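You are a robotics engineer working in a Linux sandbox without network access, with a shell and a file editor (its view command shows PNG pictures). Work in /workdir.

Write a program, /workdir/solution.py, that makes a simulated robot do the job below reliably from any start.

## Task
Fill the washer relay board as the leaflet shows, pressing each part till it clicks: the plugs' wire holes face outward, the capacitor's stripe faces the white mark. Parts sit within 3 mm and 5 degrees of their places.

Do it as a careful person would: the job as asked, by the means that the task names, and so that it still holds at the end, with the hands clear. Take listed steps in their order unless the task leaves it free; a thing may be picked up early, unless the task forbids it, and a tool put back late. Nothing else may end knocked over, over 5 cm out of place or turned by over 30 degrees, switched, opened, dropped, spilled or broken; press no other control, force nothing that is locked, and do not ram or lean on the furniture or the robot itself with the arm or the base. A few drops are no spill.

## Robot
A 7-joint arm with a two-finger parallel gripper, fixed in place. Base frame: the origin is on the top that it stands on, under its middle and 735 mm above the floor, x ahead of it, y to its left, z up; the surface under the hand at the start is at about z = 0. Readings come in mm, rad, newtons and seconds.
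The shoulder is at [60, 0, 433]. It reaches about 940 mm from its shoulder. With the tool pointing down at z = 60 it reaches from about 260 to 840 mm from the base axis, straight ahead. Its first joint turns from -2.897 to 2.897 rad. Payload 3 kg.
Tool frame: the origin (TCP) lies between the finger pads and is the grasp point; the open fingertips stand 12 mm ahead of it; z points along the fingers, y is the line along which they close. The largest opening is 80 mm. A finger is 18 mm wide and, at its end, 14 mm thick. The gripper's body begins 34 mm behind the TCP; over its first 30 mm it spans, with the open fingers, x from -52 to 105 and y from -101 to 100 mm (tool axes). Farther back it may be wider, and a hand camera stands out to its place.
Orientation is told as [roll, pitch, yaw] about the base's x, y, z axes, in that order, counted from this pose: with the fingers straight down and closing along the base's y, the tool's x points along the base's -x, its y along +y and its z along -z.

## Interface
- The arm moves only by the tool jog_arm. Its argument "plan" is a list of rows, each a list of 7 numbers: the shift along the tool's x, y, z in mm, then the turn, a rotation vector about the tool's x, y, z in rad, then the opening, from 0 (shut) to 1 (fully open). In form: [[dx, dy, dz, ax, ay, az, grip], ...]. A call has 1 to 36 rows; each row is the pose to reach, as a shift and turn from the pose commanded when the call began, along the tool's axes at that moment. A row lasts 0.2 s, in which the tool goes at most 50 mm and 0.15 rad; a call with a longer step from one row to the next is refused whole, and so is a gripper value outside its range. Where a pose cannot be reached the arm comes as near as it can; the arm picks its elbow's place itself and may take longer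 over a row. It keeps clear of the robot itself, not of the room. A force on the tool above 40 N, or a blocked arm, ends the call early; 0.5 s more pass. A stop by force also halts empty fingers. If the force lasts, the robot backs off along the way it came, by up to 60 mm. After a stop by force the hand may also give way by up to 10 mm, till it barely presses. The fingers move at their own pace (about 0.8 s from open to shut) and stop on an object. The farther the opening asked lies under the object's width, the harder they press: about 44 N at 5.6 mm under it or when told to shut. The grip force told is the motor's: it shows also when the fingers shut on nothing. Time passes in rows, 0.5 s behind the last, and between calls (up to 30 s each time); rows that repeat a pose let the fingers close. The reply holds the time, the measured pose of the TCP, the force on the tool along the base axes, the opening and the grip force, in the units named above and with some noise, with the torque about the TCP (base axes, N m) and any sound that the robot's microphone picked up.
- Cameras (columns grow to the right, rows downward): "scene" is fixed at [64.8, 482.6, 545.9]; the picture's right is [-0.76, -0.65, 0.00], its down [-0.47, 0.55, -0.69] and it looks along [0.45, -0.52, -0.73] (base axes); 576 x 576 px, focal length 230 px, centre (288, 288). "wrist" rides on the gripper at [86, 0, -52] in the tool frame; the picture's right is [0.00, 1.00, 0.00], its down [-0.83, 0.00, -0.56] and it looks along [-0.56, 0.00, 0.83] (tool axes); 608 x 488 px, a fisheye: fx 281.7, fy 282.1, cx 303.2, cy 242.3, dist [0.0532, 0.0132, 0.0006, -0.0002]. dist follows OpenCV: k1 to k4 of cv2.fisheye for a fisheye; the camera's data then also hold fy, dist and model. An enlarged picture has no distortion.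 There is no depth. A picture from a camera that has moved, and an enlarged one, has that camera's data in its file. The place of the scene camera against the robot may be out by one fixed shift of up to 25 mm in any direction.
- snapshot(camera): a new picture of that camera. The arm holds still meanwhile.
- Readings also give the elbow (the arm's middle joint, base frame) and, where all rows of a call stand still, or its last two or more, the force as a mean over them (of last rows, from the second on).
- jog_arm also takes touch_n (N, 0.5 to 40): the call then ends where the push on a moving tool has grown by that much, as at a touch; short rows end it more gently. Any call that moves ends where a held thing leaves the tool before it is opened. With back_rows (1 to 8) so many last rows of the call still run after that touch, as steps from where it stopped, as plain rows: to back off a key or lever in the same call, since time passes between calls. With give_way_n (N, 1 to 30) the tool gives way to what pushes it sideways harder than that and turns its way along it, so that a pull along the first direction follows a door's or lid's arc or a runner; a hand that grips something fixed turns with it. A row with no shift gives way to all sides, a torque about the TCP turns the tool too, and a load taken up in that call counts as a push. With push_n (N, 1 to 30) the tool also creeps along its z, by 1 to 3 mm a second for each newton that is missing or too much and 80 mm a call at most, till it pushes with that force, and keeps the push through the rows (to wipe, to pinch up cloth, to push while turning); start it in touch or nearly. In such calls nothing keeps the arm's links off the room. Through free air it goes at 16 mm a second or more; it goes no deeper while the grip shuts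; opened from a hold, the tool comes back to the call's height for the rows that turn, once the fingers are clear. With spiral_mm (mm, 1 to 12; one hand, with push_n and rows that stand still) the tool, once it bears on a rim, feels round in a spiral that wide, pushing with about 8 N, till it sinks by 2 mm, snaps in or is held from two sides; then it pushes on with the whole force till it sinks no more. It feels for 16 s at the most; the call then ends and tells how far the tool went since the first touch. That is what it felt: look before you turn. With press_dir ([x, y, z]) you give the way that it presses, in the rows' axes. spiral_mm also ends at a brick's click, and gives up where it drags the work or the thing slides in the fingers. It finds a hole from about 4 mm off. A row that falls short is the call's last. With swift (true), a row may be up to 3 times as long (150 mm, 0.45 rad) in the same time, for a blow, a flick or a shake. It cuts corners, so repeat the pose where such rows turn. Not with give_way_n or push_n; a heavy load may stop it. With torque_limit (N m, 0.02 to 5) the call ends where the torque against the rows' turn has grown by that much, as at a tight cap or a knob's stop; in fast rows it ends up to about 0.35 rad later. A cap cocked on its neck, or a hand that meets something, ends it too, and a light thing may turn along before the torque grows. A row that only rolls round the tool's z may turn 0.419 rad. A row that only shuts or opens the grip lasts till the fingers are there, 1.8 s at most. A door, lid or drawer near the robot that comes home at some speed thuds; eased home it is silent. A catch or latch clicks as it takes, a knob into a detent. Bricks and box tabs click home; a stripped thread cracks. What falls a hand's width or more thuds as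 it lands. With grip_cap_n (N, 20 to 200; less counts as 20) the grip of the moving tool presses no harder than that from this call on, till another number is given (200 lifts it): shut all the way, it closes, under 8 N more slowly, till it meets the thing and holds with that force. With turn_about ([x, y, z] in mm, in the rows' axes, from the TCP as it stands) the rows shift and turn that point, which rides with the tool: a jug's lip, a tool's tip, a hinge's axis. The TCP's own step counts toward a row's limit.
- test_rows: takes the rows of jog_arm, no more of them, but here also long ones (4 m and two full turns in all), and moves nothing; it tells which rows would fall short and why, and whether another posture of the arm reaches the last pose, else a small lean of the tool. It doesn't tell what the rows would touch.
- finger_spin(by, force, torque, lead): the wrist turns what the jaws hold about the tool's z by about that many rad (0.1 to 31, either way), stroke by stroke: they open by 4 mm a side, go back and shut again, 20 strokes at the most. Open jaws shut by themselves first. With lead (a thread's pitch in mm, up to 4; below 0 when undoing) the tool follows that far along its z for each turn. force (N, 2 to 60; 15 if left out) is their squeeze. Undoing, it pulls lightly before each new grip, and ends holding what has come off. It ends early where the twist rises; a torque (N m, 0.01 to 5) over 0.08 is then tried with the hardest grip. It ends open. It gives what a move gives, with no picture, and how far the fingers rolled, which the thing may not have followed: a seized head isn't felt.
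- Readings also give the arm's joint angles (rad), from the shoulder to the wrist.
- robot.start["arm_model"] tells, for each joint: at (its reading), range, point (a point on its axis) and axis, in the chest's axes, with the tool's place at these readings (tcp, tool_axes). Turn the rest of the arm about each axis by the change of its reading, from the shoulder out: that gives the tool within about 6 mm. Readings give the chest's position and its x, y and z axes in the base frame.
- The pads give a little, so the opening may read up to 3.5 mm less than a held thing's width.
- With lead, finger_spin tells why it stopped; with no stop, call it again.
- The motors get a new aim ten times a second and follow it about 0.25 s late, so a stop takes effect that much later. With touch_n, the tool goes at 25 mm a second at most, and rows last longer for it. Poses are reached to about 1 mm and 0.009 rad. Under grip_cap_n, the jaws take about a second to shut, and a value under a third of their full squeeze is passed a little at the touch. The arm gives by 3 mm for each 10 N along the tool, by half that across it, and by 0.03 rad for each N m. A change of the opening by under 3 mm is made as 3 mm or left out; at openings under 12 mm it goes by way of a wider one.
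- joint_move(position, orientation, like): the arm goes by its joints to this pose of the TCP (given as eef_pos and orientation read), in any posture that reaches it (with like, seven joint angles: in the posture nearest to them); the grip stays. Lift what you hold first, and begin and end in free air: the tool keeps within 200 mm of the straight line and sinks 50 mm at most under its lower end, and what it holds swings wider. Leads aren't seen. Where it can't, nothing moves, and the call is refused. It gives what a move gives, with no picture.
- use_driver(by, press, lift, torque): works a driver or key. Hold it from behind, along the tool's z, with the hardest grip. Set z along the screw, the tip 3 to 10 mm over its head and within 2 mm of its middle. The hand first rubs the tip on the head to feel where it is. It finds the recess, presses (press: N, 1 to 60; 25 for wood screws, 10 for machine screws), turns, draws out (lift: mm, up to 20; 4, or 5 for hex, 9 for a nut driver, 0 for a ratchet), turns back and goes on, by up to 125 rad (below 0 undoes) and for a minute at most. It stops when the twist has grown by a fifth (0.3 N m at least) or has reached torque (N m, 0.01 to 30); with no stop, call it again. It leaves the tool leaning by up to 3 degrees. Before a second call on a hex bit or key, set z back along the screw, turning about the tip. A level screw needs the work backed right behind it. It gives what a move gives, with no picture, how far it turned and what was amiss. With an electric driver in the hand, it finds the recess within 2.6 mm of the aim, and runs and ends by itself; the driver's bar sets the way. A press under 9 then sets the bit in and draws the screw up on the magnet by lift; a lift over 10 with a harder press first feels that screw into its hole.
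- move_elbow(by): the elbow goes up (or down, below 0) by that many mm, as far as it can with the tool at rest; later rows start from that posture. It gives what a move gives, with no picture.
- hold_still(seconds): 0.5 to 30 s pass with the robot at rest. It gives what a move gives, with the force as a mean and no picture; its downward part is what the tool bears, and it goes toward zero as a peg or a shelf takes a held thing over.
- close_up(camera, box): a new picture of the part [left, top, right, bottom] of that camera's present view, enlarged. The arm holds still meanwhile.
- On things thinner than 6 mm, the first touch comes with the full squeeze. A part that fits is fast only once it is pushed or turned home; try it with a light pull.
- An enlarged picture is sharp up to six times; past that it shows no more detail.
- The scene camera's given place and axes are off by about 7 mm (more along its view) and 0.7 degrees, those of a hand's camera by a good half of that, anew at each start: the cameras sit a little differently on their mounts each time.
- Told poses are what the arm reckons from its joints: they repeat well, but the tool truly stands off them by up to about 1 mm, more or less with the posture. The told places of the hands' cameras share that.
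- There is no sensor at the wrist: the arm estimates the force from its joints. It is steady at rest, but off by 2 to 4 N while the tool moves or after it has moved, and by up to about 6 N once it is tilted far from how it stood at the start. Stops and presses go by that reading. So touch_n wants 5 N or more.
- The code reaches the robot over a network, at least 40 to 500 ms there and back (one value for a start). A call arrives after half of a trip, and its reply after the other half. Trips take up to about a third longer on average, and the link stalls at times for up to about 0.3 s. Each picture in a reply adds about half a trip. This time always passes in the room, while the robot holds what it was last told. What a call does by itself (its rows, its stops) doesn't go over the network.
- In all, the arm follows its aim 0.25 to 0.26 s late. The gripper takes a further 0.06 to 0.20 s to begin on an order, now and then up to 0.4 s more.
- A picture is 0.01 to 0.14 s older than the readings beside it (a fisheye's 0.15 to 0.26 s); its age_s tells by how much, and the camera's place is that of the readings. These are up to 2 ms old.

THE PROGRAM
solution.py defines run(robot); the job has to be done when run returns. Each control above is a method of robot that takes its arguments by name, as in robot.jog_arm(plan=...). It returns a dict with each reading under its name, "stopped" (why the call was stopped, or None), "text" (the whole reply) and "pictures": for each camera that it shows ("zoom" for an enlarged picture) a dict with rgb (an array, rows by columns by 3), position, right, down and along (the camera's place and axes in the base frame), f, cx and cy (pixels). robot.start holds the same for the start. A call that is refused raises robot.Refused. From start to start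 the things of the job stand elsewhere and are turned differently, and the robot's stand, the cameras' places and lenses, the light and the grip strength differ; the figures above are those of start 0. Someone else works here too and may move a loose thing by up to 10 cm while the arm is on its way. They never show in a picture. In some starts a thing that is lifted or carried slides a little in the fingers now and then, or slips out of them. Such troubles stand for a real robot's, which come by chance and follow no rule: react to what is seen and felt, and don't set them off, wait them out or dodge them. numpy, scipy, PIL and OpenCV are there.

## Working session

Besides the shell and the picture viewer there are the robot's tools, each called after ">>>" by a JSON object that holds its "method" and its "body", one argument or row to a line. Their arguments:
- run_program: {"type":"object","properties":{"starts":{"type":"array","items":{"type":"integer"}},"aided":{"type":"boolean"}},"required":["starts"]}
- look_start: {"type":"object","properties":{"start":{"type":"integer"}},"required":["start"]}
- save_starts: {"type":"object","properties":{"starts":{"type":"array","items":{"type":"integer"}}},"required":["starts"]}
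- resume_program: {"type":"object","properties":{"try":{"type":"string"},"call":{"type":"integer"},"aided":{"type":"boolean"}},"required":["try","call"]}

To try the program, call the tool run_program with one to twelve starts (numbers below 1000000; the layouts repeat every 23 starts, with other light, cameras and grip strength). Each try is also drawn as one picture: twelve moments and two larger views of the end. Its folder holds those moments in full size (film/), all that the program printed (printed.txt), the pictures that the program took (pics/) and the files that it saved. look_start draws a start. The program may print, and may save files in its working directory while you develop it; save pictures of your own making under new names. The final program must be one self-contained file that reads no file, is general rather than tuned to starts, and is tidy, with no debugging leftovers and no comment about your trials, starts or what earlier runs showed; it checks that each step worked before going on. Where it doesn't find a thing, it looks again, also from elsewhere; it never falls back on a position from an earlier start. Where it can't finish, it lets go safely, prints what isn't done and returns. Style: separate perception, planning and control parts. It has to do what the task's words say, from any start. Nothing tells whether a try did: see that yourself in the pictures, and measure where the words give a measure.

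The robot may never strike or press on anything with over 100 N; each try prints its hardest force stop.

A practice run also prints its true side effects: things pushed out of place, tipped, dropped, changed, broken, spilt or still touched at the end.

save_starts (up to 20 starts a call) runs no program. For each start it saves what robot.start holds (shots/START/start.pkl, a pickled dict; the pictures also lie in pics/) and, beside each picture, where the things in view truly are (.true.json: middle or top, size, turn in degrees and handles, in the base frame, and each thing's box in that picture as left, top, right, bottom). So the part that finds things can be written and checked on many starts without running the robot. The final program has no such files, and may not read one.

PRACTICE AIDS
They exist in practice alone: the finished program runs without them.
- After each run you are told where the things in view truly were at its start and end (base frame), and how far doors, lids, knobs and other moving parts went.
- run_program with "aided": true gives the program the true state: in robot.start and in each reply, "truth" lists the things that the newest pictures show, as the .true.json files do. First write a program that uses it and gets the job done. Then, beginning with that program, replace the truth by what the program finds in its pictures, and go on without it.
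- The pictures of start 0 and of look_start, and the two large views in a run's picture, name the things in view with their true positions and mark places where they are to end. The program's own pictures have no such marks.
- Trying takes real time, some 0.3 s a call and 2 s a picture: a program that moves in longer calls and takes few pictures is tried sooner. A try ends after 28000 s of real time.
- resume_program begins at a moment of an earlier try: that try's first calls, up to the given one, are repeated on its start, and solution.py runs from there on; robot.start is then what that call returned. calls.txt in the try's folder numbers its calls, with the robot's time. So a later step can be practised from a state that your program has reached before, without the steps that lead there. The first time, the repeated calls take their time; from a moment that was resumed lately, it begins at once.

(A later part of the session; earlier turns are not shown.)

```bash
cd /workdir && cat src/p_motion.py src/r_moves.py
```

```text
# ======================================================================================
# Planning: clearances, postures and paths
# ======================================================================================

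BODY_POINTS = np.concatenate([box.skin(9) for box in HAND_BODY[:6]] + [box.skin(22) for box in HAND_BODY[6:]])
COARSE_BODY_POINTS = np.concatenate([box.skin(24) for box in HAND_BODY])
OWN_BOXES = [STAND.grown(8), PEDESTAL, COLUMN.grown(8), POLE, Box.spanning((-8, -68, 240), (128, 68, 380)),
             Box.spanning((-40, -100, 370), (160, 100, 500))]
BODY_MARGIN = 3.0
FINGER_MARGIN = 0.8
ARM_MARGIN = 8.0


@functools.lru_cache(maxsize=None)
def finger_points(opening):
    return np.concatenate([box.skin(4) for box in finger_boxes(opening)])


@dataclass
class Reach:
    """A pose of the tool with its opening, the shift from which it comes straight there, and the postures for that."""
    tool: np.ndarray
    opening: float
    back: np.ndarray
    joints: np.ndarray
    costs: np.ndarray

    @property
    def start(self):
        return shifted(self.tool, self.back)

    def costs_from(self, joints):
        return self.costs + 0.3 * np.linalg.norm(self.joints - joints[..., None, :], axis=-1)


class Space:
    """The things that the robot has to keep clear of: boxes on the bench top, and heaps that may give a little."""

    def __init__(self, boxes, heaps=None, give=0.0, mishaps=()):
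        self.things, self.heaps, self.give, self.mishaps = list(boxes), heaps, give, list(mishaps)
        self.boxes = self.things + OWN_BOXES
        self.centres = np.array([box.frame[:3, 3] for box in self.boxes])
        self.axes = np.array([box.frame[:3, :3] for box in self.boxes])
        self.halves = np.array([box.half for box in self.boxes])

    def including(self, boxes):
        return Space(self.things + boxes, self.heaps, self.give, self.mishaps)

    def reluctance(self, tool):
        """An added cost for poses like those at which something went wrong."""
        return 2.0 * sum(distance < 14 + 50 * (old[2, 3] > 90) and angle < 0.3
                         for old in self.mishaps for distance, angle in [gap(tool, old)])

    def distances(self, point):
        beyond = np.abs(np.einsum("nji,nj->ni", self.axes, point - self.centres)) - self.halves
        return np.linalg.norm(np.maximum(beyond, 0), axis=1)

    def room(self, points, limit=40.0):
        """The least distance of the points from anything, told up to a limit."""
        low, high = points.min(0), points.max(0)
        least = min(limit, low[2], self.heaps.distance(points).min() + self.give if self.heaps else limit)
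        reach = self.distances((low + high) / 2) - np.linalg.norm(high - low) / 2
        for index in np.argsort(reach):
            if reach[index] >= least:
                break
            least = min(least, self.boxes[index].distance(points).min())
        return least

    def hand_room(self, tool, opening, load=None, coarse=False):
        """The room to spare round the hand and what it carries; below zero it is too near something."""
        room = self.room(apply(tool, finger_points(round(opening)))) - FINGER_MARGIN
        if room > 0 and load is not None:
            room = min(room, self.room(apply(tool, load)))
        if room > 0:
            room = min(room, self.room(apply(tool, COARSE_BODY_POINTS if coarse else BODY_POINTS)) - BODY_MARGIN)
        return room

    def arm_room(self, joints):
        """The room to spare round the arm's links, for each of many postures."""
        centres, radii = arm_balls(joints)
        room = (centres[..., 2] - radii).min(-1)
        if self.heaps:
            room = np.minimum(room, (self.heaps.distance(centres) - radii).min(-1) + self.give)
        for box in self.boxes:
            if box.frame[2, 3] + np.abs(box.frame[2, :3]) @ box.half < centres[..., 2].min() - 120:
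                continue
            first = 5 if any(box is own for own in OWN_BOXES[4:]) else 0
            room = np.minimum(room, (box.distance(centres) - radii)[..., first:].min(-1))
        return room - ARM_MARGIN

    def good_postures(self, tool):
        """The clear postures for a tool pose and a cost for each; the least awkward comes first."""
        joints = postures(tool)
        joints = joints[(joints[:, 1] > -0.9) & (np.abs(joints[:, 2]) < 1.7) & (joints[:, 5] < 2.25)]
        joints = joints[(np.minimum(joints - JOINT_LOW, JOINT_HIGH - joints) > 0.06).all(1)]
        if len(joints) == 0:
            return joints, np.zeros(0)
        room = self.arm_room(joints)
        slack = np.minimum(joints - JOINT_LOW, JOINT_HIGH - joints)
        cost = (14 * (np.maximum(0.35 - slack, 0) ** 2).sum(1) + 0.5 * joints[:, 2] ** 2
                + np.maximum(35 - room, 0) / 35 + np.maximum(600 - link_poses(joints)[3][:, 2, 3], 0) / 120
                + 4 * np.maximum(0.7 - joints[:, 3], 0))
        order = [index for index in np.argsort(cost) if room[index] > 0]
        return joints[order], cost[order]

    def reach(self, tool, openings, rise=0.0, load=None, upright=False):
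        """How to come to a pose from a height above it, with the first opening that has room; or None."""
        for opening in openings:
            room = self.hand_room(tool, opening)
            if room <= 0:
                continue
            aslant = [tool[:3, 2] * rise / tool[2, 2]] if rise and not upright and -0.98 < tool[2, 2] < -0.5 else []
            for back in [Z * rise] + aslant:
                if (all(self.hand_room(shifted(tool, back * share), opening) > 0 for share in (0.25, 0.5, 0.75) if rise)
                        and self.hand_room(shifted(tool, back), opening, load) > 2):
                    joints, costs = self.good_postures(shifted(tool, back))
                    if rise and len(joints):
                        below, below_costs = self.good_postures(tool)
                        apart = np.abs(joints[:, None] - below).max(-1)
                        costs = (costs + np.where(apart < 0.4, below_costs + apart, np.inf).min(1, initial=np.inf)) / 2
                    if np.isfinite(costs).any():
                        tight = max(3 - room, 0) / 4 + 0.4 * (opening != openings[0]) + self.reluctance(tool)
                        tight += self.reluctance(shifted(tool, back)) if rise else 0
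                        return Reach(tool, opening, back, joints[np.isfinite(costs)], costs[np.isfinite(costs)] + tight)
        return None

    def stretch_is_clear(self, start, end, opening, load, margin):
        """Whether the straight way between two postures is clear. The margin grows away from both ends."""
        tools = link_poses(np.linspace(start, end, 9))[-1]
        length = sum(distance + 130 * angle for distance, angle in map(gap, tools[:-1], tools[1:]))
        shares = np.linspace(0, 1, int(length / 14) + 3)[1:-1]
        joints = start + (end - start) * shares[:, None]
        if self.arm_room(joints).min() < -ARM_MARGIN / 2:
            return False
        tools = link_poses(joints)[-1]
        needed = np.minimum(margin, np.minimum(shares, 1 - shares) * length * 0.15)
        order = np.argsort(np.abs(shares - 0.5))
        return all(self.hand_room(tools[i], opening, load, coarse=needed[i] > 9) > needed[i] - 1 for i in order)

    def path(self, start, end, opening, load=None, margin=12.0):
        """Postures that lead from start to end by clear straight stretches, or None."""
        clear = functools.partial(self.stretch_is_clear, opening=opening, load=load, margin=margin)
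        if clear(start, end):
            return [end]
        ends = [link_poses(joints)[-1] for joints in (start, end)]
        layers = []
        for joints, tool in zip((start, end), ends):
            outward = unit([*(tool[:2, 3] - SHOULDER[:2]), 0])
            layer = [joints]
            for rise, out in ((45, 0), (20, 50), (100, 20), (100, -60), (60, 100), (190, 0), (190, 80), (280, -40)):
                near = self.nearest_posture(shifted(tool, Z * rise + outward * out), joints)
                if near is not None and np.abs(near - joints).max() < 1.2:
                    layer.append(near)
            layers.append(layer)
        middle = []
        mean = (start + end) / 2
        tool = link_poses(mean)[-1]
        outward = unit([*(tool[:2, 3] - SHOULDER[:2]), 0])
        for radius, height in itertools.product((270, 340, 420), (110, 190, 300, 400)):
            place = SHOULDER * (1, 1, 0) + outward * radius + Z * height
            near = self.nearest_posture(pose(tool[:3, :3], place), mean)
            if near is not None:
                middle.append(near)
        nodes = layers[0] + layers[1] + middle
        nodes = [joints for index, joints in enumerate(nodes) if index in (0, len(layers[0]))
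                 or self.hand_room(link_poses(joints)[-1], opening, load) > margin]
        return shortest_way(nodes, next(i for i, joints in enumerate(nodes) if joints is end), clear)

    def nearest_posture(self, tool, like):
        joints, cost = self.good_postures(tool)
        if len(joints) == 0:
            return None
        return joints[np.argmin(np.linalg.norm(joints - like, axis=1) + 0.15 * cost)]


def shortest_way(nodes, goal, clear):
    """The cheapest chain of clear stretches from the first node to the goal; low ways cost less."""
    places = link_poses(np.array(nodes))[-1][:, :3, 3]
    queue, reached = [(0.0, 0, [])], set()
    while queue:
        cost, index, way = heapq.heappop(queue)
        if index in reached or (way and not clear(nodes[way[-1]], nodes[index])):
            continue
        reached.add(index)
        if index == goal:
            return [nodes[step] for step in way[1:] + [index]]
        for other in set(range(len(nodes))) - reached:
            step = np.linalg.norm(nodes[other] - nodes[index]) + 0.15 + places[other, 2] / 400
            heapq.heappush(queue, (cost + step, other, way + [index]))
    return None



# ======================================================================================
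# Planning: grips, and where to put a part
# ======================================================================================

PAD = grid(spaced(-8, 8, 1.6), [0], spaced(-4, 11.2, 1.6))
FITTING_TILTS = np.array([0, -12, 12, -22, 22, -30, 30, 38]) * DEG
TILT_LIMITS = (-30 * DEG, 46 * DEG)


@dataclass
class Move:
    """Taking a part, and bringing it to a socket or to a place on the bench."""
    part: Part
    take: Reach
    bring: Reach
    way: list
    socket: Socket = None
    rests: np.ndarray = None

    def __post_init__(self):
        self.held = inverse(self.take.tool) @ self.part.place


def tool_pose(point, closing, tilt, tip, back=0.0):
    """A tool that closes along a bearing, is tilted about that line, and has its fingers' lowest edge at a height.

    A tilt above zero raises the camera. The tool stands over the point, or back from it towards the wrist.
    """
    axes = turn(Z * (closing - np.pi / 2)) @ TOOL_DOWN @ turn(Y * tilt)
    height = tip + FINGERTIP * np.cos(tilt) + 9 * abs(np.sin(tilt))
    return pose(axes, point * (1, 1, 0) + Z * height - back * np.sign(tilt) * turn(Z * closing) @ Y)


def pad_share(kind, held):
    """The share of a pad that bears on a held part."""
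    points = apply(inverse(held), PAD)
    inside = kind.box.distance(points) < 0
    if kind.round and abs(held[1, 2]) < 0.7:
        return 2.5 * np.mean(inside & (np.linalg.norm(points[:, :2], axis=1) < 3))
    return inside.mean()


def span_between_pads(kind, held):
    """From where to where a part reaches along the line on which the fingers close."""
    points = apply(held, part_skin(kind, 1.5))
    across = points[np.abs(points[:, 0]) < max(12, np.abs(points[:, 0]).min() + 3), 1]
    return across.min(), across.max()


def width_of(kind, held):
    return np.ptp(span_between_pads(kind, held))


def nearest_face(kind, place, way):
    """The normal of that face of a placed part which looks most nearly along a way."""
    shares = way @ place[:3, :3]
    if kind.round and abs(shares[2]) < 0.7:
        return unit(way - shares[2] * place[:3, 2])
    axis = np.abs(shares).argmax()
    return place[:3, axis] * np.sign(shares[axis])


def squeezed(kind, held):
    """How a part lies in the tool's frame once the pads have centred it and turned a face their way."""
    return pose(turn_between(nearest_face(kind, held, Y), Y) @ held[:3, :3], held[:3, 3] * (1, 0, 1))


def load_of(kind, held):
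    return apply(held, part_skin(kind, 5.0))


def taking(space, part, tool, play=(14, 10, 7)):
    """How to take a part with the tool at a pose, or None."""
    held = inverse(tool) @ part.place
    tips = apply(tool, finger_points(20))[:, 2].min()
    width = width_of(part.kind, held)
    return space.reach(tool, [width + extra for extra in play], part.skin[:, 2].max() - tips + 14, load_of(part.kind, held))


def connect(space, part, joints, opening, pairs):
    """The cheapest pair of reaches between which the arm can carry a part, and the way to the first; or None."""
    options = []
    for cost, take, bring in pairs:
        costs = take.costs_from(joints)[:, None] + bring.costs_from(take.joints)
        first, second = np.unravel_index(costs.argmin(), costs.shape)
        options.append((cost + costs.min(), take, bring, take.joints[first], bring.joints[second]))
    around = space.including([part.box])
    for _, take, bring, first, second in sorted(options, key=lambda option: option[0])[:4]:
        held = inverse(take.tool) @ part.place
        way = around.path(joints, first, take.opening)
        if way is not None and space.path(first, second, width_of(part.kind, held), load_of(part.kind, held)) is not None:
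            return take, bring, way
    return None


def seating_reaches(space, board, socket):
    """The ways for the hand to hold a part in its socket, with a cost for each; the simplest come first."""
    seat, kind = board @ socket.seat, socket.kind
    closings = np.arange(0, 360, 30 if kind.round else 90) * DEG
    for tilt, closing in itertools.product(FITTING_TILTS, closings):
        for clearance in (3, 7, 11):
            tool = tool_pose(seat[:3, 3], yaw_of(seat) + closing, tilt, SOCKET_TOP + clearance)
            held = inverse(tool) @ seat
            share = pad_share(kind, held)
            width = width_of(kind, held)
            reach = share > 0.22 and space.reach(tool, (width + 9, width + 5), 36, load_of(kind, held), upright=True)
            if reach:
                yield abs(tilt) / (11 * DEG) + max(0.6 - share, 0) * 2 + 0.3 * abs(np.sin(closing)), reach
                break


def nearest_seat(board, socket, place):
    """Of the poses in which a part may sit in its socket, the nearest to a given one."""
    seat = board @ socket.seat
    spin = yaw_of(inverse(seat) @ place)
    return seat @ flat_pose(0, 0, 0 if socket.kind.keyed else spin if socket.kind.round else spin - wrap(spin, np.pi))


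def fitting_pairs(scene, space, part, socket, seatings):
    """Pairs of reaches that take an upright part as it stands and hold it in its socket."""
    standing = flat_pose(*part.middle[:2], yaw_of(part.place), part.middle[2])
    spins = [0] if part.kind.keyed else np.arange(0, 360, 30 if part.kind.round else 180) * DEG
    for (cost, bring), spin in itertools.product(seatings, spins):
        tool = standing @ flat_pose(0, 0, spin) @ inverse(scene.board @ socket.seat) @ bring.tool
        take = taking(space, part, tool)
        if take:
            yield cost, take, bring


def plan_fitting(scene, space, part, socket, seatings, joints, opening):
    pairs = list(itertools.islice(fitting_pairs(scene, space, part, socket, seatings), 14))
    found = connect(space, part, joints, opening, pairs)
    return found and Move(part, *found, socket=socket)


def free_places(scene, part):
    """Points on the bench or the plate with room round them, the handiest first."""
    places = []
    others = [box for box in scene.boxes(part)[1:]] + [STAND.grown((0, 0, 90))]
    for point in apply(scene.home, grid(np.arange(-375, 376, 30), np.arange(-240, 301, 30), [0])):
        ground, step_distance = ground_under(point, scene.board)
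        point[2] = ground
        room = min(scene.heaps.distance(point), *(box.distance(point) for box in others))
        radius = np.linalg.norm(point[:2] - SHOULDER[:2])
        swept = ground == 0 and any(PLATE.placed(board).distance(point) < 45 for board in scene.kept_free)
        if step_distance > 36 and room > 42 and 220 < radius < 680 and not swept:
            errand = np.linalg.norm(point - part.middle) + 0.7 * np.linalg.norm(point - scene.board[:3, 3])
            places.append((errand / 330 + max(140 - room, 0) / 45 + abs(radius - 420) / 400, point))
    return [point for _, point in sorted(places, key=lambda place: place[0])]


def tipping_angle(kind, rotation, way):
    """How far a part that rests with a rotation can be tipped along a level way before it falls over."""
    return np.arctan2(np.abs(way @ rotation) @ kind.half, depth_below(kind, rotation))


def tumbling_grips(part):
    """Tilted grips after which a level turn of the wrist sets the part down a quarter turn nearer to upright.

    Gives a cost, the tool's pose, and its tilt on setting down.
    """
    ground = part.skin[:, 2].min()
    if abs(part.place[2, 2]) < 0.5:
        sides = [part.place[:3, 2]]
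    else:
        sides = [part.place[:3, axis] * sign for axis in (1, 0) for sign in (1, -1)]
    for side in sides:
        bearing = np.arctan2(side[1], side[0])
        turned = turn(np.cross(unit(side * (1, 1, 0)), Z) * np.pi / 2) @ part.place[:3, :3]
        most = tipping_angle(part.kind, turned, side)
        for tilt, lean, back, tip in itertools.product(np.array([46, 42, -30, -26]) * DEG, np.array([13, 17, 21]) * DEG,
                                                       (1, 3, 5, 7), (1.8, 4, 10.8)):
            last = tilt - np.sign(tilt) * (np.pi / 2 - lean)
            if lean < 0.62 * most and TILT_LIMITS[0] - 0.02 < last < TILT_LIMITS[1] + 0.02:
                tool = tool_pose(part.middle, bearing + np.sign(tilt) * np.pi / 2, tilt, ground + tip, back)
                share = pad_share(part.kind, inverse(tool) @ part.place)
                if share > 0.17:
                    yield 3 * (0.6 - share) + 2 * lean / most, tool, last


def carrying_grips(part):
    """Grips that take a part as it lies; those that are out of line with it swing it round as they shut."""
    skin = part.skin
    flat = [axis for axis in part.place[:3, :3].T if abs(axis[2]) < 0.75]
    aligned = [np.arctan2(axis[1], axis[0]) + turned for axis in flat for turned in (0, np.pi)]
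    low, high = skin[:, 2].min(), skin[:, 2].max()
    tips = sorted({max(low, 0) + 2.2, *(tip for tip in (PLATE_TOP + 1.6, SOCKET_TOP + 1.6, high - 9, high - 5) if tip > low + 4)})
    for closing in aligned + list(np.arange(0, 360, 12) * DEG):
        askew = 0 if stands_round(part.kind, part.place) else min(abs(wrap(closing - other)) for other in aligned)
        for tilt, tip in itertools.product(np.array([0, 14, -14, 28, -27, 40]) * DEG, tips):
            tool = tool_pose(part.middle, closing, tilt, tip)
            tool = tool @ pose(None, Y * np.mean(span_between_pads(part.kind, inverse(tool) @ part.place)))
            share = pad_share(part.kind, inverse(tool) @ part.place)
            if share > 0.08:
                yield 4 * max(0.45 - share, 0) + askew / (14 * DEG) + abs(tilt) / (25 * DEG), tool, tilt


def setting_down(kind, held, tilt, point, closing):
    """The tool's pose at which a held part touches the ground at a point."""
    tool = tool_pose(np.zeros(3), closing, tilt, 0)
    return shifted(tool, point - (*(tool @ held)[:2, 3], apply(tool @ held, part_skin(kind))[:, 2].min()))


def coming_to_rest(kind, place):
    """The pose into which a part falls that is let go while it touches the ground."""
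    righting = turn_between(nearest_face(kind, place, Z), Z)
    skin = apply(place, part_skin(kind))
    ground = skin[:, 2].min()
    pivot = skin[skin[:, 2] < ground + 0.3].mean(0)
    middle = pivot + righting @ (place[:3, 3] - pivot)
    return pose(righting @ place[:3, :3], (*middle[:2], ground + depth_below(kind, righting @ place[:3, :3])))


def setting_reaches(scene, space, part, held, tilt, closing, wanted):
    """Ways to set a held part down at a tilt of the tool such that it is wanted where it comes to rest."""
    width, load = width_of(part.kind, held), load_of(part.kind, held)
    for point in free_places(scene, part)[:40]:
        count = 0
        for swing in sorted(np.arange(-180, 180, 30) * DEG, key=abs):
            tool = setting_down(part.kind, held, tilt, point, closing + swing)
            rests = coming_to_rest(part.kind, tool @ held)
            reach = space.reach(tool, (width + 16, width + 10), 42, load)
            if reach and reach.costs.min() < 1.5 and wanted(Part(part.kind, rests, True)):
                yield reach, rests
                count += 1
                if count == 3:
                    break


def emergency_reaches(scene, part, held, tool):
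    """A few ways to set a held part down on the face that is nearest to looking down."""
    up = nearest_face(part.kind, tool @ held, Z) @ tool[:3, :3]
    tilt = np.clip(np.arctan2(up[0], -up[2]), *TILT_LIMITS)
    closing, space = np.arctan2(tool[1, 1], tool[0, 1]), scene.space(give=14)
    found = itertools.chain(*(setting_reaches(scene, space, part, held, angle, closing, lambda _: True) for angle in (tilt, 0)))
    return [reach for reach, _ in itertools.islice(found, 0, 9, 3)]


def plan_setting(scene, space, part, grips, wanted, joints, opening):
    """A move with one of some grips to a free place, or None."""
    tried = 0
    for cost, tool, tilt in sorted(((cost + space.reluctance(tool), tool, tilt) for cost, tool, tilt in grips),
                                   key=lambda grip: grip[0]):
        held = inverse(tool) @ part.place
        trial = setting_down(part.kind, held, tilt, np.zeros(3), 0)
        if apply(trial, np.concatenate([finger_points(20), BODY_POINTS]))[:, 2].min() < 1.5 and tilt != 0:
            continue
        take = taking(space, part, tool)
        if not take or take.costs.min() > 2.5 + tried:
            continue
        closing = np.arctan2(tool[1, 1], tool[0, 1])
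        options = list(itertools.islice(setting_reaches(scene, space, part, held, tilt, closing, wanted), 6))
        found = connect(space, part, joints, opening, [(0.08 * rank, take, reach) for rank, (reach, _) in enumerate(options)])
        if found:
            return Move(part, *found, rests=next(rests for reach, rests in options if reach is found[1]))
        tried += 1
        if tried == 4:
            break
    return None


def plan_move(scene, part, socket, joints, opening):
    """The next move that brings a part nearer to its socket, or just onto free ground if there is none; or None."""
    for give in (0, 14, 35):
        space = scene.space(part, give)
        seatings = list(itertools.islice(seating_reaches(space, scene.board, socket), 12)) if socket else []

        def wanted(resting):
            if resting.upright:
                return not socket or any(fitting_pairs(scene, space, resting, socket, seatings[:4]))
            grips = sorted(tumbling_grips(resting), key=lambda grip: grip[0])[:8]
            return any(taking(space, resting, tool) for _, tool, _ in grips)

        move = None
        if part.upright and socket:
            move = plan_fitting(scene, space, part, socket, seatings, joints, opening)
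        elif not part.upright and part.lean < 5 * DEG:
            move = plan_setting(scene, space, part, tumbling_grips(part), wanted, joints, opening)
        move = move or plan_setting(scene, space, part, carrying_grips(part), wanted, joints, opening)
        if move:
            return move
    return None
```

```bash
cd /workdir && cat src/a_geometry.py src/b_robot.py src/c_job.py src/e_board.py; cat dev/trace.py dev/lib.py dev/sum.sh build.sh
```

```text
"""Fills the washer relay board: finds the parts, stands them up and presses them into their sockets.

Lengths are in mm, angles in rad, forces in N. A pose is a 4 x 4 matrix in the base frame.
"""
import functools
import heapq
import itertools
from dataclasses import dataclass, field

import cv2
import numpy as np
from scipy import ndimage, optimize
from scipy.spatial.transform import Rotation

# ======================================================================================
# Geometry
# ======================================================================================

X, Y, Z = np.eye(3)
DEG = np.pi / 180
TOOL_DOWN = np.diag([-1.0, 1.0, -1.0])


def pose(rotation=None, position=(0, 0, 0)):
    matrix = np.eye(4)
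    if rotation is not None:
        matrix[:3, :3] = rotation
    matrix[:3, 3] = position
    return matrix


def turn(vector):
    """The rotation matrix of a rotation vector."""
    return cv2.Rodrigues(np.asarray(vector, float))[0]


def turn_vector(rotation):
    return Rotation.from_matrix(rotation).as_rotvec()


def turn_between(start, end):
    """The shortest rotation that takes one unit vector to another."""
    axis = np.cross(start, end)
    return turn(unit(axis) * np.arctan2(np.linalg.norm(axis), start @ end))


def flat_pose(x, y, yaw, z=0.0):
    return pose(turn(Z * yaw), (x, y, z))


def yaw_of(matrix):
    return np.arctan2(matrix[1, 0], matrix[0, 0])


def inverse(matrix):
    return pose(matrix[:3, :3].T, -matrix[:3, :3].T @ matrix[:3, 3])


def apply(matrix, points):
    return np.asarray(points, float) @ matrix[:3, :3].T + matrix[:3, 3]


def shifted(matrix, shift):
    return pose(matrix[:3, :3], matrix[:3, 3] + shift)


def between(start, end, share):
    """The pose that lies this share of the way from start to end."""
    rotation = start[:3, :3] @ turn(turn_vector(start[:3, :3].T @ end[:3, :3]) * share)
    return pose(rotation, start[:3, 3] + (end[:3, 3] - start[:3, 3]) * share)


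def gap(first, second):
    """Distance and angle between two poses."""
    cosine = (np.trace(first[:3, :3].T @ second[:3, :3]) - 1) / 2
    return np.linalg.norm(first[:3, 3] - second[:3, 3]), np.arccos(np.clip(cosine, -1, 1))


def unit(vector):
    vector = np.asarray(vector, float)
    return vector / np.maximum(np.linalg.norm(vector, axis=-1, keepdims=True), 1e-9)


def wrap(angle, period=2 * np.pi):
    return (angle + period / 2) % period - period / 2


def grid(*axes):
    return np.stack(np.meshgrid(*axes, indexing="ij"), -1).reshape(-1, len(axes))


def spaced(low, high, step):
    return np.linspace(low, high, max(2, int(np.ceil((high - low) / step)) + 1))


@dataclass
class Box:
    frame: np.ndarray
    half: np.ndarray

    @staticmethod
    def spanning(low, high):
        low, high = np.array(low, float), np.array(high, float)
        return Box(pose(None, (low + high) / 2), np.abs(high - low) / 2)

    def placed(self, matrix):
        return Box(matrix @ self.frame, self.half)

    def grown(self, margin):
        return Box(self.frame, self.half + margin)

    def corners(self):
        return apply(self.frame, grid(*[(-1, 1)] * 3) * self.half)

    def skin(self, step):
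        """Points that cover the surface."""
        points = grid(*[spaced(-h, h, step) for h in self.half])
        return apply(self.frame, points[(np.abs(points) > self.half - 1e-6).any(1)])

    def distance(self, points):
        """Signed distance of points, below zero inside."""
        beyond = np.abs((points - self.frame[:3, 3]) @ self.frame[:3, :3]) - self.half
        return np.linalg.norm(np.maximum(beyond, 0), axis=-1) + np.minimum(beyond.max(-1), 0)

    def hides(self, points, eye):
        """Whether the box stands between the eye and each point."""
        start = (eye - self.frame[:3, 3]) @ self.frame[:3, :3]
        rays = (points - eye) @ self.frame[:3, :3] + 1e-9
        near, far = (-self.half - start) / rays, (self.half - start) / rays
        enter, leave = np.minimum(near, far).max(-1), np.maximum(near, far).min(-1)
        return (enter < leave) & (enter < 1) & (leave > 0)


# ======================================================================================
# The robot's own shape and kinematics
# ======================================================================================

SHOULDER = np.array([60.0, 0.0, 433.0])
LINKS = [(0, 0, 0), (0, 0, -90), (0, 316, 90), (82.5, 0, 90), (-82.5, 384, -90), (0, 0, 90), (88, 0, 90)]
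JOINT_SIGN = np.array([1, 1, 1, -1, 1, -1, 1])
JOINT_ZERO = np.array([0, 0, 0, 0, 0, np.pi, np.pi / 4])
JOINT_LOW = np.array([-2.862, -1.728, -2.862, 0.105, -2.862, -0.576, -3.648])
JOINT_HIGH = np.array([2.862, 1.728, 2.862, 3.037, 2.862, 3.124, 2.077])
FLANGE_TO_TOOL = flat_pose(0, 0, 3 * np.pi / 4, 207)

FULL_OPENING = 80.0
FINGERTIP = 12.0
FINGER_THICKNESS = 15.0
STAND = Box.spanning((-190, -127, 70), (151, 211, 100))
PEDESTAL = Box.spanning((-106, -106, 0), (106, 106, 72))
COLUMN = Box.spanning((-95, -85, 100), (132, 85, 240))
POLE = Box.spanning((-185, 135, 100), (-115, 205, 1500))
BASE_BOXES = [STAND, PEDESTAL, COLUMN, POLE]

HAND_BODY = [
    Box.spanning((-20, -102, -50), (20, 102, -34)),
    Box.spanning((-26, -104, -75), (26, 104, -50)),
    Box.spanning((-32, -104, -104), (32, 104, -75)),
    Box.spanning((-52, -16, -80), (-28, 16, -44)),
    Box(pose(turn(Y * -0.597), (92, 0, -65)), np.array([11.5, 14, 11.5])),
    Box(pose(turn(Y * -0.42), (56, 0, -83)), np.array([32, 6, 5])),
    Box.spanning((-44, -44, -160), (44, 44, -104)),
    Box.spanning((-32, -94, -150), (32, 104, -104)),
]

# Balls that cover the arm: the link that carries each, its place on that link, its radius.
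ARM_BALLS = [
    (2, (0, 0, -130), 66), (2, (0, 0, -60), 66), (2, (40, 20, -10), 66), (3, (0, 0, 45), 62), (3, (0, 0, -45), 62),
    (4, (0, 0, -290), 66), (4, (0, 10, -220), 64), (4, (0, 55, -140), 48), (4, (0, 75, -70), 45),
    (4, (0, 60, 0), 62), (5, (0, 0, 0), 56), (5, (88, 25, 0), 54), (5, (88, -25, 0), 50),
]


def finger_boxes(opening):
    """The two fingers, each as pad, slanted shank and root, in the tool frame."""
    boxes = []
    for side in (-1, 1):
        inner = side * opening / 2
        boxes += [
            Box.spanning((-9, inner, -5.5), (9, inner + side * FINGER_THICKNESS, FINGERTIP)),
            Box(pose(turn(X * side * 0.6), (0, inner + side * 16.5, -14)), np.array([10, 4, 11])),
            Box.spanning((-10.5, inner + side * 10, -34), (10.5, inner + side * 26, -21)),
        ]
    return boxes


def link_step(index, angle):
    """The pose of a link on the one before it, for an array of angles of its joint."""
    reach, rise, twist = LINKS[index]
    ca, sa, c, s = np.cos(twist * DEG), np.sin(twist * DEG), np.cos(angle), np.sin(angle)
    one, zero = np.ones_like(c), np.zeros_like(c)
    rows = [[c, -s, zero, reach * one], [s * ca, c * ca, -sa * one, -rise * sa * one],
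            [s * sa, c * sa, ca * one, rise * ca * one], [zero, zero, zero, one]]
    return np.moveaxis(np.array(rows), (0, 1), (-2, -1))


def link_poses(joints):
    """The poses of the seven links and of the tool, for one set of joint readings or many."""
    angles = np.asarray(joints) * JOINT_SIGN + JOINT_ZERO
    frames, frame = [], pose(None, SHOULDER)
    for index in range(7):
        frame = frame @ link_step(index, angles[..., index])
        frames.append(frame)
    return frames + [frame @ FLANGE_TO_TOOL]


def arm_balls(joints):
    frames = link_poses(joints)
    centres = [frames[link][..., :3, :3] @ np.array(place, float) + frames[link][..., :3, 3]
               for link, place, _ in ARM_BALLS]
    return np.stack(centres, -2), np.array([radius for _, _, radius in ARM_BALLS], float)


def postures(tool):
    """Sets of joint readings that reach a tool pose, sampled over the last joint."""
    last = np.arange(JOINT_LOW[6] + 0.02, JOINT_HIGH[6], 0.05) + JOINT_ZERO[6]
    wrist = tool @ inverse(FLANGE_TO_TOOL) @ np.linalg.inv(link_step(6, last))
    span = wrist[:, :3, 3] - SHOULDER
    upper, fore, offset = LINKS[2][1], LINKS[4][1], LINKS[3][0]
    a, b = upper * fore - offset ** 2, -offset * (upper + fore)
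    cosine = ((span ** 2).sum(1) - upper ** 2 - fore ** 2 - 2 * offset ** 2) / (2 * np.hypot(a, b))
    elbow = np.arctan2(b, a) - np.arccos(np.clip(cosine, -1, 1))
    across = offset * (np.cos(elbow) - 1) + upper * np.sin(elbow)
    along = fore - offset * np.sin(elbow) + upper * np.cos(elbow)
    seen = np.einsum("nji,nj->ni", wrist[:, :3, :3], span)
    sine = seen[:, 2] / np.where(np.abs(across) < 1e-6, 1e-6, across)
    possible = (np.abs(cosine) < 1) & (np.abs(sine) < 1)
    found = []
    for roll in (np.arcsin(np.clip(sine, -1, 1)), np.pi - np.arcsin(np.clip(sine, -1, 1))):
        bend = np.arctan2(along, across * np.cos(roll)) - np.arctan2(seen[:, 1], seen[:, 0])
        forearm = link_step(3, elbow) @ link_step(4, roll) @ link_step(5, bend)
        ball = wrist[:, :3, :3] @ forearm[:, :3, :3].transpose(0, 2, 1)
        for sign in (1, -1):
            angles = np.stack([np.arctan2(sign * ball[:, 1, 2], sign * ball[:, 0, 2]),
                               sign * np.arccos(np.clip(ball[:, 2, 2], -1, 1)),
                               np.arctan2(sign * ball[:, 2, 1], -sign * ball[:, 2, 0]), elbow, roll, bend, last], 1)
            middle = (JOINT_LOW + JOINT_HIGH) / 2
            found.append((middle + wrap((angles - JOINT_ZERO) * JOINT_SIGN - middle))[possible])
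    found = np.concatenate(found)
    return found[((found > JOINT_LOW) & (found < JOINT_HIGH)).all(1)]



# ======================================================================================
# The job: the parts, the board and the leaflet's steps
# ======================================================================================

@dataclass(frozen=True)
class Kind:
    """A kind of part. Its x is its long side, its z points up when it is fitted, its front looks along -y.

    A keyed part has to face the right way; the others may also be fitted turned round.
    """
    name: str
    size: tuple
    colour: str
    round: bool = False
    keyed: bool = False
    pins: float = 0.0

    @property
    def half(self):
        return np.array(self.size) / 2

    @property
    def box(self):
        """The room that the part takes, pins included, about the middle of its body."""
        return Box.spanning(-self.half - Z * self.pins, self.half)


TRANSFORMER = Kind("transformer", (32, 27, 24), "orange", pins=2)
CAPACITOR = Kind("capacitor", (18, 18, 30), "blue", round=True, keyed=True)
HEAT_SINK = Kind("heat sink", (28, 16, 26), "metal")
HEATER_RELAY = Kind("heater relay", (28, 13, 20), "yellow", pins=2)
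CUBE_RELAY = Kind("cube relay", (19, 15, 19), "black", pins=2)
BUZZER = Kind("buzzer", (16, 16, 16), "black", round=True)
FUSE = Kind("fuse carrier", (25, 11, 16), "green", pins=2)
RED_PLUG = Kind("red plug", (13, 13, 19), "red", keyed=True)
WHITE_PLUG = Kind("white plug", (18, 13, 19), "white", keyed=True)
BLUE_PLUG = Kind("blue plug", (23, 13, 19), "blue", keyed=True)


@dataclass(frozen=True)
class Socket:
    """A socket of the board. The board's x runs along its rows, its y away from the edge with the plugs."""
    name: str
    kind: Kind
    x: float
    y: float
    step: int

    @property
    def seat(self):
        """The pose of the fitted part on the board: wire holes and stripe look along -y."""
        return pose(None, (self.x, self.y, SOCKET_FLOOR + self.kind.pins + self.kind.half[2]))


SOCKETS = [
    Socket("C1", CAPACITOR, -20, 38, 2), Socket("T1", TRANSFORMER, -68, 36, 2),
    Socket("K4", HEATER_RELAY, 73, 38, 3), Socket("HS", HEAT_SINK, 24, 38, 3),
    Socket("K1", CUBE_RELAY, -66, -2, 4), Socket("K2", CUBE_RELAY, -21, -2, 4), Socket("K3", CUBE_RELAY, 24, -2, 4),
    Socket("F1", FUSE, -70, -42, 5), Socket("BZ", BUZZER, 72, -2, 5),
    Socket("J3", BLUE_PLUG, 69, -42, 6), Socket("J2", WHITE_PLUG, 20, -42, 6), Socket("J1", RED_PLUG, -24, -42, 6),
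]
KINDS = list(dict.fromkeys(socket.kind for socket in SOCKETS))

# Heights over the bench, and the fixture in the board's axes.
BOARD_TOP, SOCKET_FLOOR, SOCKET_TOP = 20.4, 22.0, 27.0
SOCKET_WALL, SOCKET_PLAY = 2.9, 0.6
PLATE = Box.spanning((-335, -80, 0), (335, 80, 9))
PLATE_TOP = 9.0
FRAME = Box.spanning((-108.5, -68.5, 0), (108.5, 68.5, 26))
FRAME_TOP, RIM_WIDTH = 26.0, 8.0


# ======================================================================================
# Perception: the board
# ======================================================================================

def outline_of(kind, margin=0.0):
    length, width = 2 * (kind.half[:2] + margin)
    return circle(length) if kind.round else rectangle(length, width)


def socket_wire(socket):
    tight = 0.3 if socket.kind.round else 0.0
    walls = Wire.prism(outline_of(socket.kind, SOCKET_WALL - tight), BOARD_TOP, SOCKET_TOP, 1.6)
    mouth = Wire.drawn(outline_of(socket.kind, SOCKET_PLAY - tight), SOCKET_TOP, 1.6)
    return Wire.joined([walls, mouth]).placed(flat_pose(socket.x, socket.y, 0))


BOARD_WIRE = Wire.joined([socket_wire(socket) for socket in SOCKETS]
                         + [Wire.drawn(rectangle(*2 * (FRAME.half[:2] - inset)), FRAME_TOP, 5) for inset in (0, RIM_WIDTH)])
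SOCKET_TINTS = {"F1": (-0.7, -0.4), "J1": (1.0, 0.1), "J3": (-0.4, 0.6)}
BOARD_TINT, PLATE_TINT = (0.3, -0.9), (-0.15, 0.15)


def ground_points(frame, half_x, half_y, step, height):
    """A level grid of points round a frame's origin, as rows along y and columns along x."""
    xs, ys = np.meshgrid(np.arange(-half_x, half_x + 1e-6, step), np.arange(-half_y, half_y + 1e-6, step))
    return apply(frame, np.stack([xs, ys, np.full_like(xs, height)], -1))


def board_pattern(points):
    """The tints of the empty board and of its surroundings at points in its axes, and where they are known."""
    x, y = np.abs(points[..., 0]), np.abs(points[..., 1])
    pattern = np.zeros((*x.shape, 2), np.float32)
    pattern[(x > FRAME.half[0]) | (y > FRAME.half[1])] = PLATE_TINT
    pattern[(x < FRAME.half[0] - RIM_WIDTH) & (y < FRAME.half[1] - RIM_WIDTH)] = BOARD_TINT
    for socket in SOCKETS:
        inside = (np.abs(points[..., :2] - (socket.x, socket.y)) < socket.kind.half[:2] + SOCKET_WALL).all(-1)
        pattern[inside] = SOCKET_TINTS.get(socket.name, (0, 0))
    return pattern, (x < 175) & (y < PLATE.half[1])


def spot_board(view, around, reach, step=4.0):
    """Rough poses of the board near a place, by its colours; the likeliest comes first."""
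    ground = ground_points(pose(None, (*around[:2], 0)), reach + 196, reach + 196, step, SOCKET_FLOOR)
    shown = view.shows(ground).astype(np.float32)[..., None]
    seen = np.clip(tints(view.colours(ground)), -1.1, 1.1) * shown

    def sums(image, pattern):
        return cv2.matchTemplate(image.astype(np.float32), pattern.astype(np.float32), cv2.TM_CCORR)

    found = []
    for yaw in np.arange(0, 360, 4) * DEG:
        pattern, known = board_pattern(ground_points(flat_pose(0, 0, -yaw), 196, 196, step, 0))
        pattern = (pattern - pattern[known].mean(0)) * known[..., None]
        count = sums(shown, known) + 1
        means = [sums(seen[..., channel], known) / count for channel in (0, 1)]
        spread = sums((seen ** 2).sum(-1), known) - count * (means[0] ** 2 + means[1] ** 2)
        match = sums(seen, pattern) - sum(means[channel] * sums(shown, pattern[..., channel]) for channel in (0, 1))
        match /= np.sqrt((np.maximum(spread, 0) + 0.02 * known.sum()) * (pattern ** 2).sum())
        row, column = np.unravel_index(match.argmax(), match.shape)
        found.append((match.max(), flat_pose(*ground[row + len(pattern) // 2, column + len(pattern) // 2, :2], yaw)))
    distinct = []
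    for _, place in sorted(found, key=lambda entry: -entry[0]):
        if all(gap(place, other)[0] > 40 or gap(place, other)[1] > 1 for other in distinct):
            distinct.append(place)
    return distinct[:4]


def fit_board(view, guess, screens=(), reach=16.0, swing=4 * DEG):
    """The board's pose as one picture shows it, and the share of its edges that were found."""
    outlines = visible_wire(BOARD_WIRE, screens, outline=True)
    wire = outlines(view, guess)
    if len(wire.points) < 60:
        return guess, 0.0
    turned = [guess @ flat_pose(0, 0, angle) for angle in np.arange(-swing, swing + 1e-6, 2 * DEG)]
    shifts = grid(*[spaced(-reach, reach, 2.0)] * 2, [0])
    merits = np.array([edge_merits(view, wire.placed(place), shifts, 2.0, "hues") for place in turned])
    which_turn, which_shift = np.unravel_index(merits.argmax(), merits.shape)
    start = shifted(turned[which_turn], shifts[which_shift] + Z * SOCKET_TOP)

    def arrange(values, _):
        return start @ nudge(values) @ pose(None, -Z * SOCKET_TOP), view.camera

    leeway = (5, 5, 5, 0.02, 0.02, 0.03)
    change, _ = fit_wire([view], outlines, arrange, np.zeros(6), leeway, (5, 4, 3, 2), "hues")
    change, agreement = fit_wire([view], visible_wire(BOARD_WIRE, screens), arrange, change, leeway, (1.4, 1, 0.8, 0.8))
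    return arrange(change, 0)[0], agreement


def level(view, board):
    """The level pose at the board's true height that looks like a fitted one."""
    middle = apply(board, Z * SOCKET_TOP)
    ray = middle - view.eye
    return flat_pose(*(middle + ray * (SOCKET_TOP - middle[2]) / ray[2])[:2], yaw_of(board))


def calibrate(views, boards):
    """The error of the camera's mount and the board's pose that explain the poses fitted in several pictures."""
    marks = grid((-70, 70), (-42, 38), [SOCKET_TOP])
    seen = [view.pixels(apply(board, marks)) for view, board in zip(views, boards)]
    start = level(views[0], boards[0])

    def misses(values):
        board = start @ nudge(values[6:])
        rows = [(view.pixels(apply(board, marks), view.told @ nudge(values[:6])) - pixels).ravel()
                / view.scale(board[:3, 3]) / 0.5 for view, pixels in zip(views, seen)]
        return np.concatenate([*rows, values / (4, 4, 4, 0.008, 0.008, 0.008, 50, 50, 0.5, 0.002, 0.002, 1)])

    values = optimize.least_squares(misses, np.zeros(12), x_scale=(1, 1, 1, 0.005, 0.005, 0.005) * 2).x
    board = start @ nudge(values[6:])
    return values[:6], flat_pose(*board[:2, 3], yaw_of(board)), np.abs(misses(values)[:-12]).max() * 0.5


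def colour_balance(views, board):
    """Factors for red, green and blue that make the grey sockets' rims grey."""
    rims = apply(board, np.concatenate([
        Wire.drawn(outline_of(socket.kind, 1.8), SOCKET_TOP, 2).points + (socket.x, socket.y, 0)
        for socket in SOCKETS if socket.y > -20]))
    colours = np.concatenate([sample(view.rgb, view.pixels(rims[view.shows(rims)])) for view in views])
    red, blue = np.exp(-np.median(tints(colours[colours.max(1) < 250]), 0))
    return np.array([red, 1, blue], np.float32)


# ---------------------------------------------------------------- DEV TRACE
import pickle, time, io
np.set_printoptions(precision=2, suppress=True, linewidth=200)
class _D: n=0; log=[]; things=[]; t0=time.time(); arm=None; scene=None
def _p(*a): print(_D.n,*a,flush=True)
def _f(a,d=1): return '('+' '.join(f'{x:.{d}f}' for x in np.ravel(a))+')'
def _pp(T): return _f(T[:3,3])+f' tilt {np.degrees(np.arccos(np.clip(T[2,2],-1,1))):.0f} yaw {np.degrees(yaw_of(T)):.1f}'
def _dd(A,B): E=inverse(A)@B; return _f(E[:3,3])+_f(np.degrees(turn_vector(E[:3,:3])))
def _truth(p):
    if not _D.things: return ''
    t=min(_D.things,key=lambda t:np.linalg.norm(np.subtract(t['centre'],p)))
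    return f" | true {t['name'][:9]} d{_f(np.subtract(p,t['centre']))} tilt {t['tilt']} yaw {t['yaw']}"
class _Proxy:
    def __init__(s,r): s.r=r; s.start=r.start; s.Refused=r.Refused
    def __getattr__(s,n):
        def call(**k):
            try: r=getattr(s.r,n)(**k)
            except s.Refused as e: _p('    REFUSED',n,str(e)[:60],_f(_D.obs.arm.joints,2),'>',_f(k.get('like',[0]),2),_f(k.get('position',[0]),0)); raise
            _D.n+=1
            t=r.get('truth'); t=t['things'] if isinstance(t,dict) else t
            if t: _D.things=[x for x in t if 'size' in x and max(x['size'])<40]
            if n in('jog_arm','joint_move') and (r.get('stopped') or r.get('heard') or 'touch_n' in k and k['touch_n']>15):
                _p('   ',n,{a:k[a] for a in k if a in('touch_n','push_n')},r['eef_pos'],'F',r['force'],'w',r['gripper_width'],(r.get('stopped') or '').split(';')[0][-60:],r.get('heard') or '',r.get('the tool went since the first touch') or '')
            return r
        return call
_vi=View.__init__
def _vinit(s,*a): _vi(s,*a); s.n=_D.n
View.__init__=_vinit
View.__getstate__=lambda s:{k:v for k,v in vars(s).items() if k not in('rgb','layers')}
def _plain(x):
    if isinstance(x,View): return ('View',x.__getstate__()|{'lens':(x.lens.error,x.lens.balance)})
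    if isinstance(x,Kind): return ('Kind',KINDS.index(x))
    if isinstance(x,Box): return ('Box',x.frame,x.half)
    if isinstance(x,Socket): return ('Socket',SOCKETS.index(x))
    if isinstance(x,Part): return ('Part',{k:_plain(v) for k,v in vars(x).items()})
    if isinstance(x,(list,tuple)): return [_plain(y) for y in x]
    return x if isinstance(x,(np.ndarray,int,float,str,bool,np.floating,np.bool_)) else None
def _wrap(name,show,keep=True):
    f=globals()[name]
    def g(*a,**k):
        t=time.time(); pa=_plain(a) if keep else None; r=f(*a,**k); s=show(r,*a,**k)
        if keep: _D.log.append((_D.n,name,pa,_plain(r)))
        if s: _p(name,s,f'[{time.time()-t:.0f}s]'*(time.time()-t>3))
        return r
    globals()[name]=g
_wrap('fit_board',lambda r,v,g,*a,**k:f'{r[1]:.2f} {_dd(g,r[0])}')
_wrap('calibrate',lambda r,*a:f'{_f(r[0],3)} {_pp(r[1])} worst {r[2]:.2f}')
_wrap('find_leaflet',lambda r,*a:'None' if r is None else _pp(r))
_wrap('read_part',lambda r,k,vs,*a:f'{k.name} v{[v.n for v in vs]} {r[1]:.2f} {"SURE " if r[2] else ""}{_pp(r[0])}'+_truth(r[0][:3,3]) if r[1]>.4 else f'{k.name} {r[1]:.2f}')
_wrap('relocate',lambda r,k,v,T,*a:f'{k.name} {r[1]:.2f} d{_f(r[0][:3,3]-T[:3,3])} {np.degrees(gap(T,r[0])[1]):.1f}')
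_wrap('locate_held',lambda r,k,v,T:f'{k.name} {r[1]:.2f} d{_f(r[0][:3,3]-T[:3,3])}{_f(np.degrees(turn_vector(r[0][:3,:3]@T[:3,:3].T)))}'+_truth(apply(v.tool,r[0][:3,3])))
_wrap('face_stripe',lambda r,vs,T,*a:f'{r[1]:.2f} turned {np.degrees(gap(T,r[0])[1]):.0f} yaw {np.degrees(yaw_of(r[0])):.0f}')
_wrap('orient',lambda r,k,vs,*a:'' if len(vs)<2 or min(r[1:])>.3 else f'{k.name} {r[1]:.2f} {r[2]:.2f}')
_wrap('locate',lambda r,*a,**k:'')
_wrap('find_spots',lambda r,*a:'')
def _tilt(T): return f'{np.degrees(np.arcsin(T[2,0])):.0f}'
def _sm(m,scene,part,socket,q,w):
    _D.log.append((_D.n,'scene',dict(home=scene.home,board=scene.board,furniture=_plain(scene.furniture),parts=_plain(scene.parts),failed=list(scene.mishaps),kept=list(scene.kept_free),part=scene.parts.index(part),socket=_plain(socket),q=q,w=w),None))
    return f'== {socket.name if socket else "-"} {part.kind.name} '+('NONE' if not m else f'{"FIT" if m.socket else "SET"} tilt {_tilt(m.take.tool)}>{_tilt(m.bring.tool)} open {m.take.opening:.0f} to {_f(m.bring.tool[:3,3],0)}')
_wrap('plan_move',_sm,False)
def _wm(cls,name,show):
    f=getattr(cls,name)
    def g(s,*a,**k):
        r=f(s,*a,**k); t=show(r,s,*a,**k)
        if t: _p(name,t)
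        return r
    setattr(cls,name,g)
_wm(Observer,'scan',lambda r,s,*a,**k:' '.join(f'{p.kind.name[:6]}:{c:.2f}{_f(p.middle[:2],0)}' for c,p in s.sightings if c>.55))
_wm(Observer,'finds_seated',lambda r,s,p,k:f'{r}'+_truth(p.middle))
def _rel(S): E=inverse(S.home)@S.board; return f'({E[0,3]:.0f},{E[1,3]:.0f},{np.degrees(yaw_of(E)):.1f})'
_wm(Observer,'measure_board',lambda r,s:'stroke-> '+_rel(s.scene))
def _sl(r,scene,g):
    _D.log.append((_D.n,'scene',dict(home=scene.home,board=scene.board,furniture=_plain(scene.furniture),parts=_plain(scene.parts),failed=list(scene.mishaps),kept=list(scene.kept_free),part=0,socket=None,q=None,w=0),None))
    return f'{[(*x.stroke.contact[:2].astype(int).tolist(),len(x.boards)*10-10,_tilt(x.reach.tool)) for x in r]} grief {g(scene.board[None])[0]:.1f}'
_wrap('plan_slide',_sl,False)
_wm(Hand,'press',lambda r,s,T:f'{r:.1f} off {_f((s.arm.tool-T)[:2,3])}')
_run=run
def run(robot):
    oi=Observer.__init__
    def ni(s,arm): oi(s,arm); _D.obs=s
    Observer.__init__=ni
    try: _run(_Proxy(robot))
    finally:
        H=_D.obs.scene and _D.obs.scene.heaps
        pickle.dump(dict(log=_D.log,heaps=H and (H.to_map,H.heights)),open('trace.pkl','wb')); _p('real',round(time.time()-_D.t0),'cpu',round(time.process_time()),'robot',_D.obs.arm.reply['t'],'MB',__import__('resource').getrusage(0).ru_maxrss//1024)
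import sys,glob,time,pickle; sys.path.insert(0,'/workdir/dev')
from data import load,sheet
for _f in sorted(glob.glob('/workdir/src/*.py')): exec(compile(open(_f).read(),_f,'exec'))
exec(open('/workdir/dev/layouts.py').read())
BP={v[2]:flat_pose(*v[0],v[1]*DEG) for v in LAY.values()}
np.set_printoptions(precision=3,suppress=True,linewidth=170)
def dataset(k):
    d=load(f'/workdir/data/{k}.pkl'); lens=Lens(); V={}
    for e in d['log']:
        if e['tag']=='scene0': continue
        v=View(e['pic'],lens,e['tool'],e['open']); v.P=e['P']; v.true_tool=e['tool']; V.setdefault(e['tag'],[]).append(v)
    return V,lens,d['things']
def draw(view,pts,col=(255,0,255),im=None,up=1):
    im=cv2.resize(view.rgb,None,fx=up,fy=up,interpolation=cv2.INTER_CUBIC) if im is None else im
    for p in view.pixels(pts): 
        q=np.round((p+.5)*up-.5).astype(int)
        if 0<=q[0]<im.shape[1] and 0<=q[1]<im.shape[0]: im[q[1],q[0]]=col; im[q[1],q[0]-1]=col; im[q[1]-1,q[0]]=col
    return im
def save(im,f='/tmp/a.png'): cv2.imwrite(f,np.ascontiguousarray(im[...,::-1]))
def cdataset(k):
    V,lens,th=dataset(k); lens.error,lens.balance,B=pickle.load(open('/workdir/data/cal.pkl','rb'))[k]
    return V,lens,th,B
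NAMES={'small transformer':TRANSFORMER,'can capacitor':CAPACITOR,'heat sink':HEAT_SINK,'heater relay':HEATER_RELAY,'cube relay':CUBE_RELAY,'round buzzer':BUZZER,'fuse carrier':FUSE,'red terminal plug':RED_PLUG,'white terminal plug':WHITE_PLUG,'blue terminal plug':BLUE_PLUG}
def crop(v,P,r,S=96,im=None):
    c=v.pixels(np.array(P,float)); h=r*v.scale(np.array(P,float))
    M=np.array([[2*h/S,0,c[0]-h],[0,2*h/S,c[1]-h]])
    return cv2.warpAffine(v.rgb if im is None else im,M,(S,S),flags=cv2.WARP_INVERSE_MAP|cv2.INTER_LINEAR)
def scene_of(k):
    B,L,h,parts=pickle.load(open(f'/workdir/data/scene{k}.pkl','rb'))
    H=Heaps.__new__(Heaps); vars(H).update(h); H.distances=H.distances.astype(np.float32)
    S=Scene(B,leaflet_boxes(L),H); S.parts=[Part(KINDS[i],T,True) for i,T in parts]; return S
import json,os
def rundir(r): return r if os.path.isdir(r) else sorted(glob.glob(f'/workdir/runs/*{r}'))[-1]
class Trace:
    def __init__(s,r):
        s.dir=rundir(r); d=pickle.load(open(s.dir+'/trace.pkl','rb')); s.log=d['log']; s.h=d['heaps']; s.pics=None
    def heaps(s):
        H=Heaps.__new__(Heaps); H.to_map,H.heights=s.h
        free=np.arange(0,330,MAP_STEP)>=H.heights[...,None]; free[0,0,0]=False
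        H.distances=np.float32(np.where(free,ndimage.distance_transform_edt(free)-.5,.5-ndimage.distance_transform_edt(~free))*MAP_STEP); return H
    def picture(s,d):
        if s.pics is None: s.pics=[(f,json.load(open(f))) for f in sorted(glob.glob(s.dir+'/pics/*.json')) if 'true' not in f]
        f=min(s.pics,key=lambda p:np.abs(np.subtract(p[1]['position'],d['told'][:3,3])).sum()+10*np.abs(np.subtract(p[1]['along'],d['told'][:3,2])).sum()+abs(p[1].get('f',0)-d['focal'][0]))[0]
        return cv2.imread(f[:-5]+'.png')[...,::-1].copy()
    def un(s,x):
        if isinstance(x,tuple):
            if x[0]=='View':
                v=View.__new__(View); vars(v).update(x[1]); v.lens=Lens(); v.lens.error,v.lens.balance=x[1]['lens']; v.layers={}; v.rgb=s.picture(x[1]); return v
            if x[0]=='Kind': return KINDS[x[1]]
            if x[0]=='Socket': return SOCKETS[x[1]]
            if x[0]=='Box': return Box(x[1],x[2])
            if x[0]=='Part': return Part(**{k:(s.un(v) if k!='views' else []) for k,v in x[1].items()})
        if isinstance(x,list): return [s.un(y) for y in x]
        return x
    def calls(s,name,n=None): return [(e[0],s.un(e[2]),s.un(e[3])) for e in s.log if e[1]==name and (n is None or e[0] in np.ravel(n))]
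    def scene(s,n):
        d=[e[2] for e in s.log if e[1]=='scene' and e[0]<=n][-1]
        S=Scene(d['home'],[],s.heaps()); S.board=d['board']; S.furniture=s.un(d['furniture']); S.parts=s.un(d['parts']); S.mishaps=d['failed']; S.kept_free=d['kept']
        return S,S.parts[d['part']],s.un(d['socket']),d['q'],d['w']
def show_fit(v,kind,T,S=200,r=28): return crop(v,T[:3,3],r,S,draw(v,apply(T,visible_wire(part_wire(kind))(v,T).points)))
#!/bin/bash
# compact summary of a traced run
for r in "$@"; do d=$(ls -d /workdir/runs/*$r | tail -1); echo "## $d"; grep -E "plan_move|^[A-Z]|REFUSED|real|slide|stroke" $d/printed.txt | sed -E 's/plan_move == //; s/ open [0-9]+//; s/ tilt / /' | cut -c1-${W:-130}; done
#!/bin/bash
# build.sh [dev] : concatenates src into solution.py (with dev: plus tracing)
cd /workdir; cat src/*.py > solution.py
if [ "$1" = dev ]; then cat dev/trace.py $2 >> solution.py; fi
python3 -c "import ast;ast.parse(open('solution.py').read())"; wc -l solution.py
```

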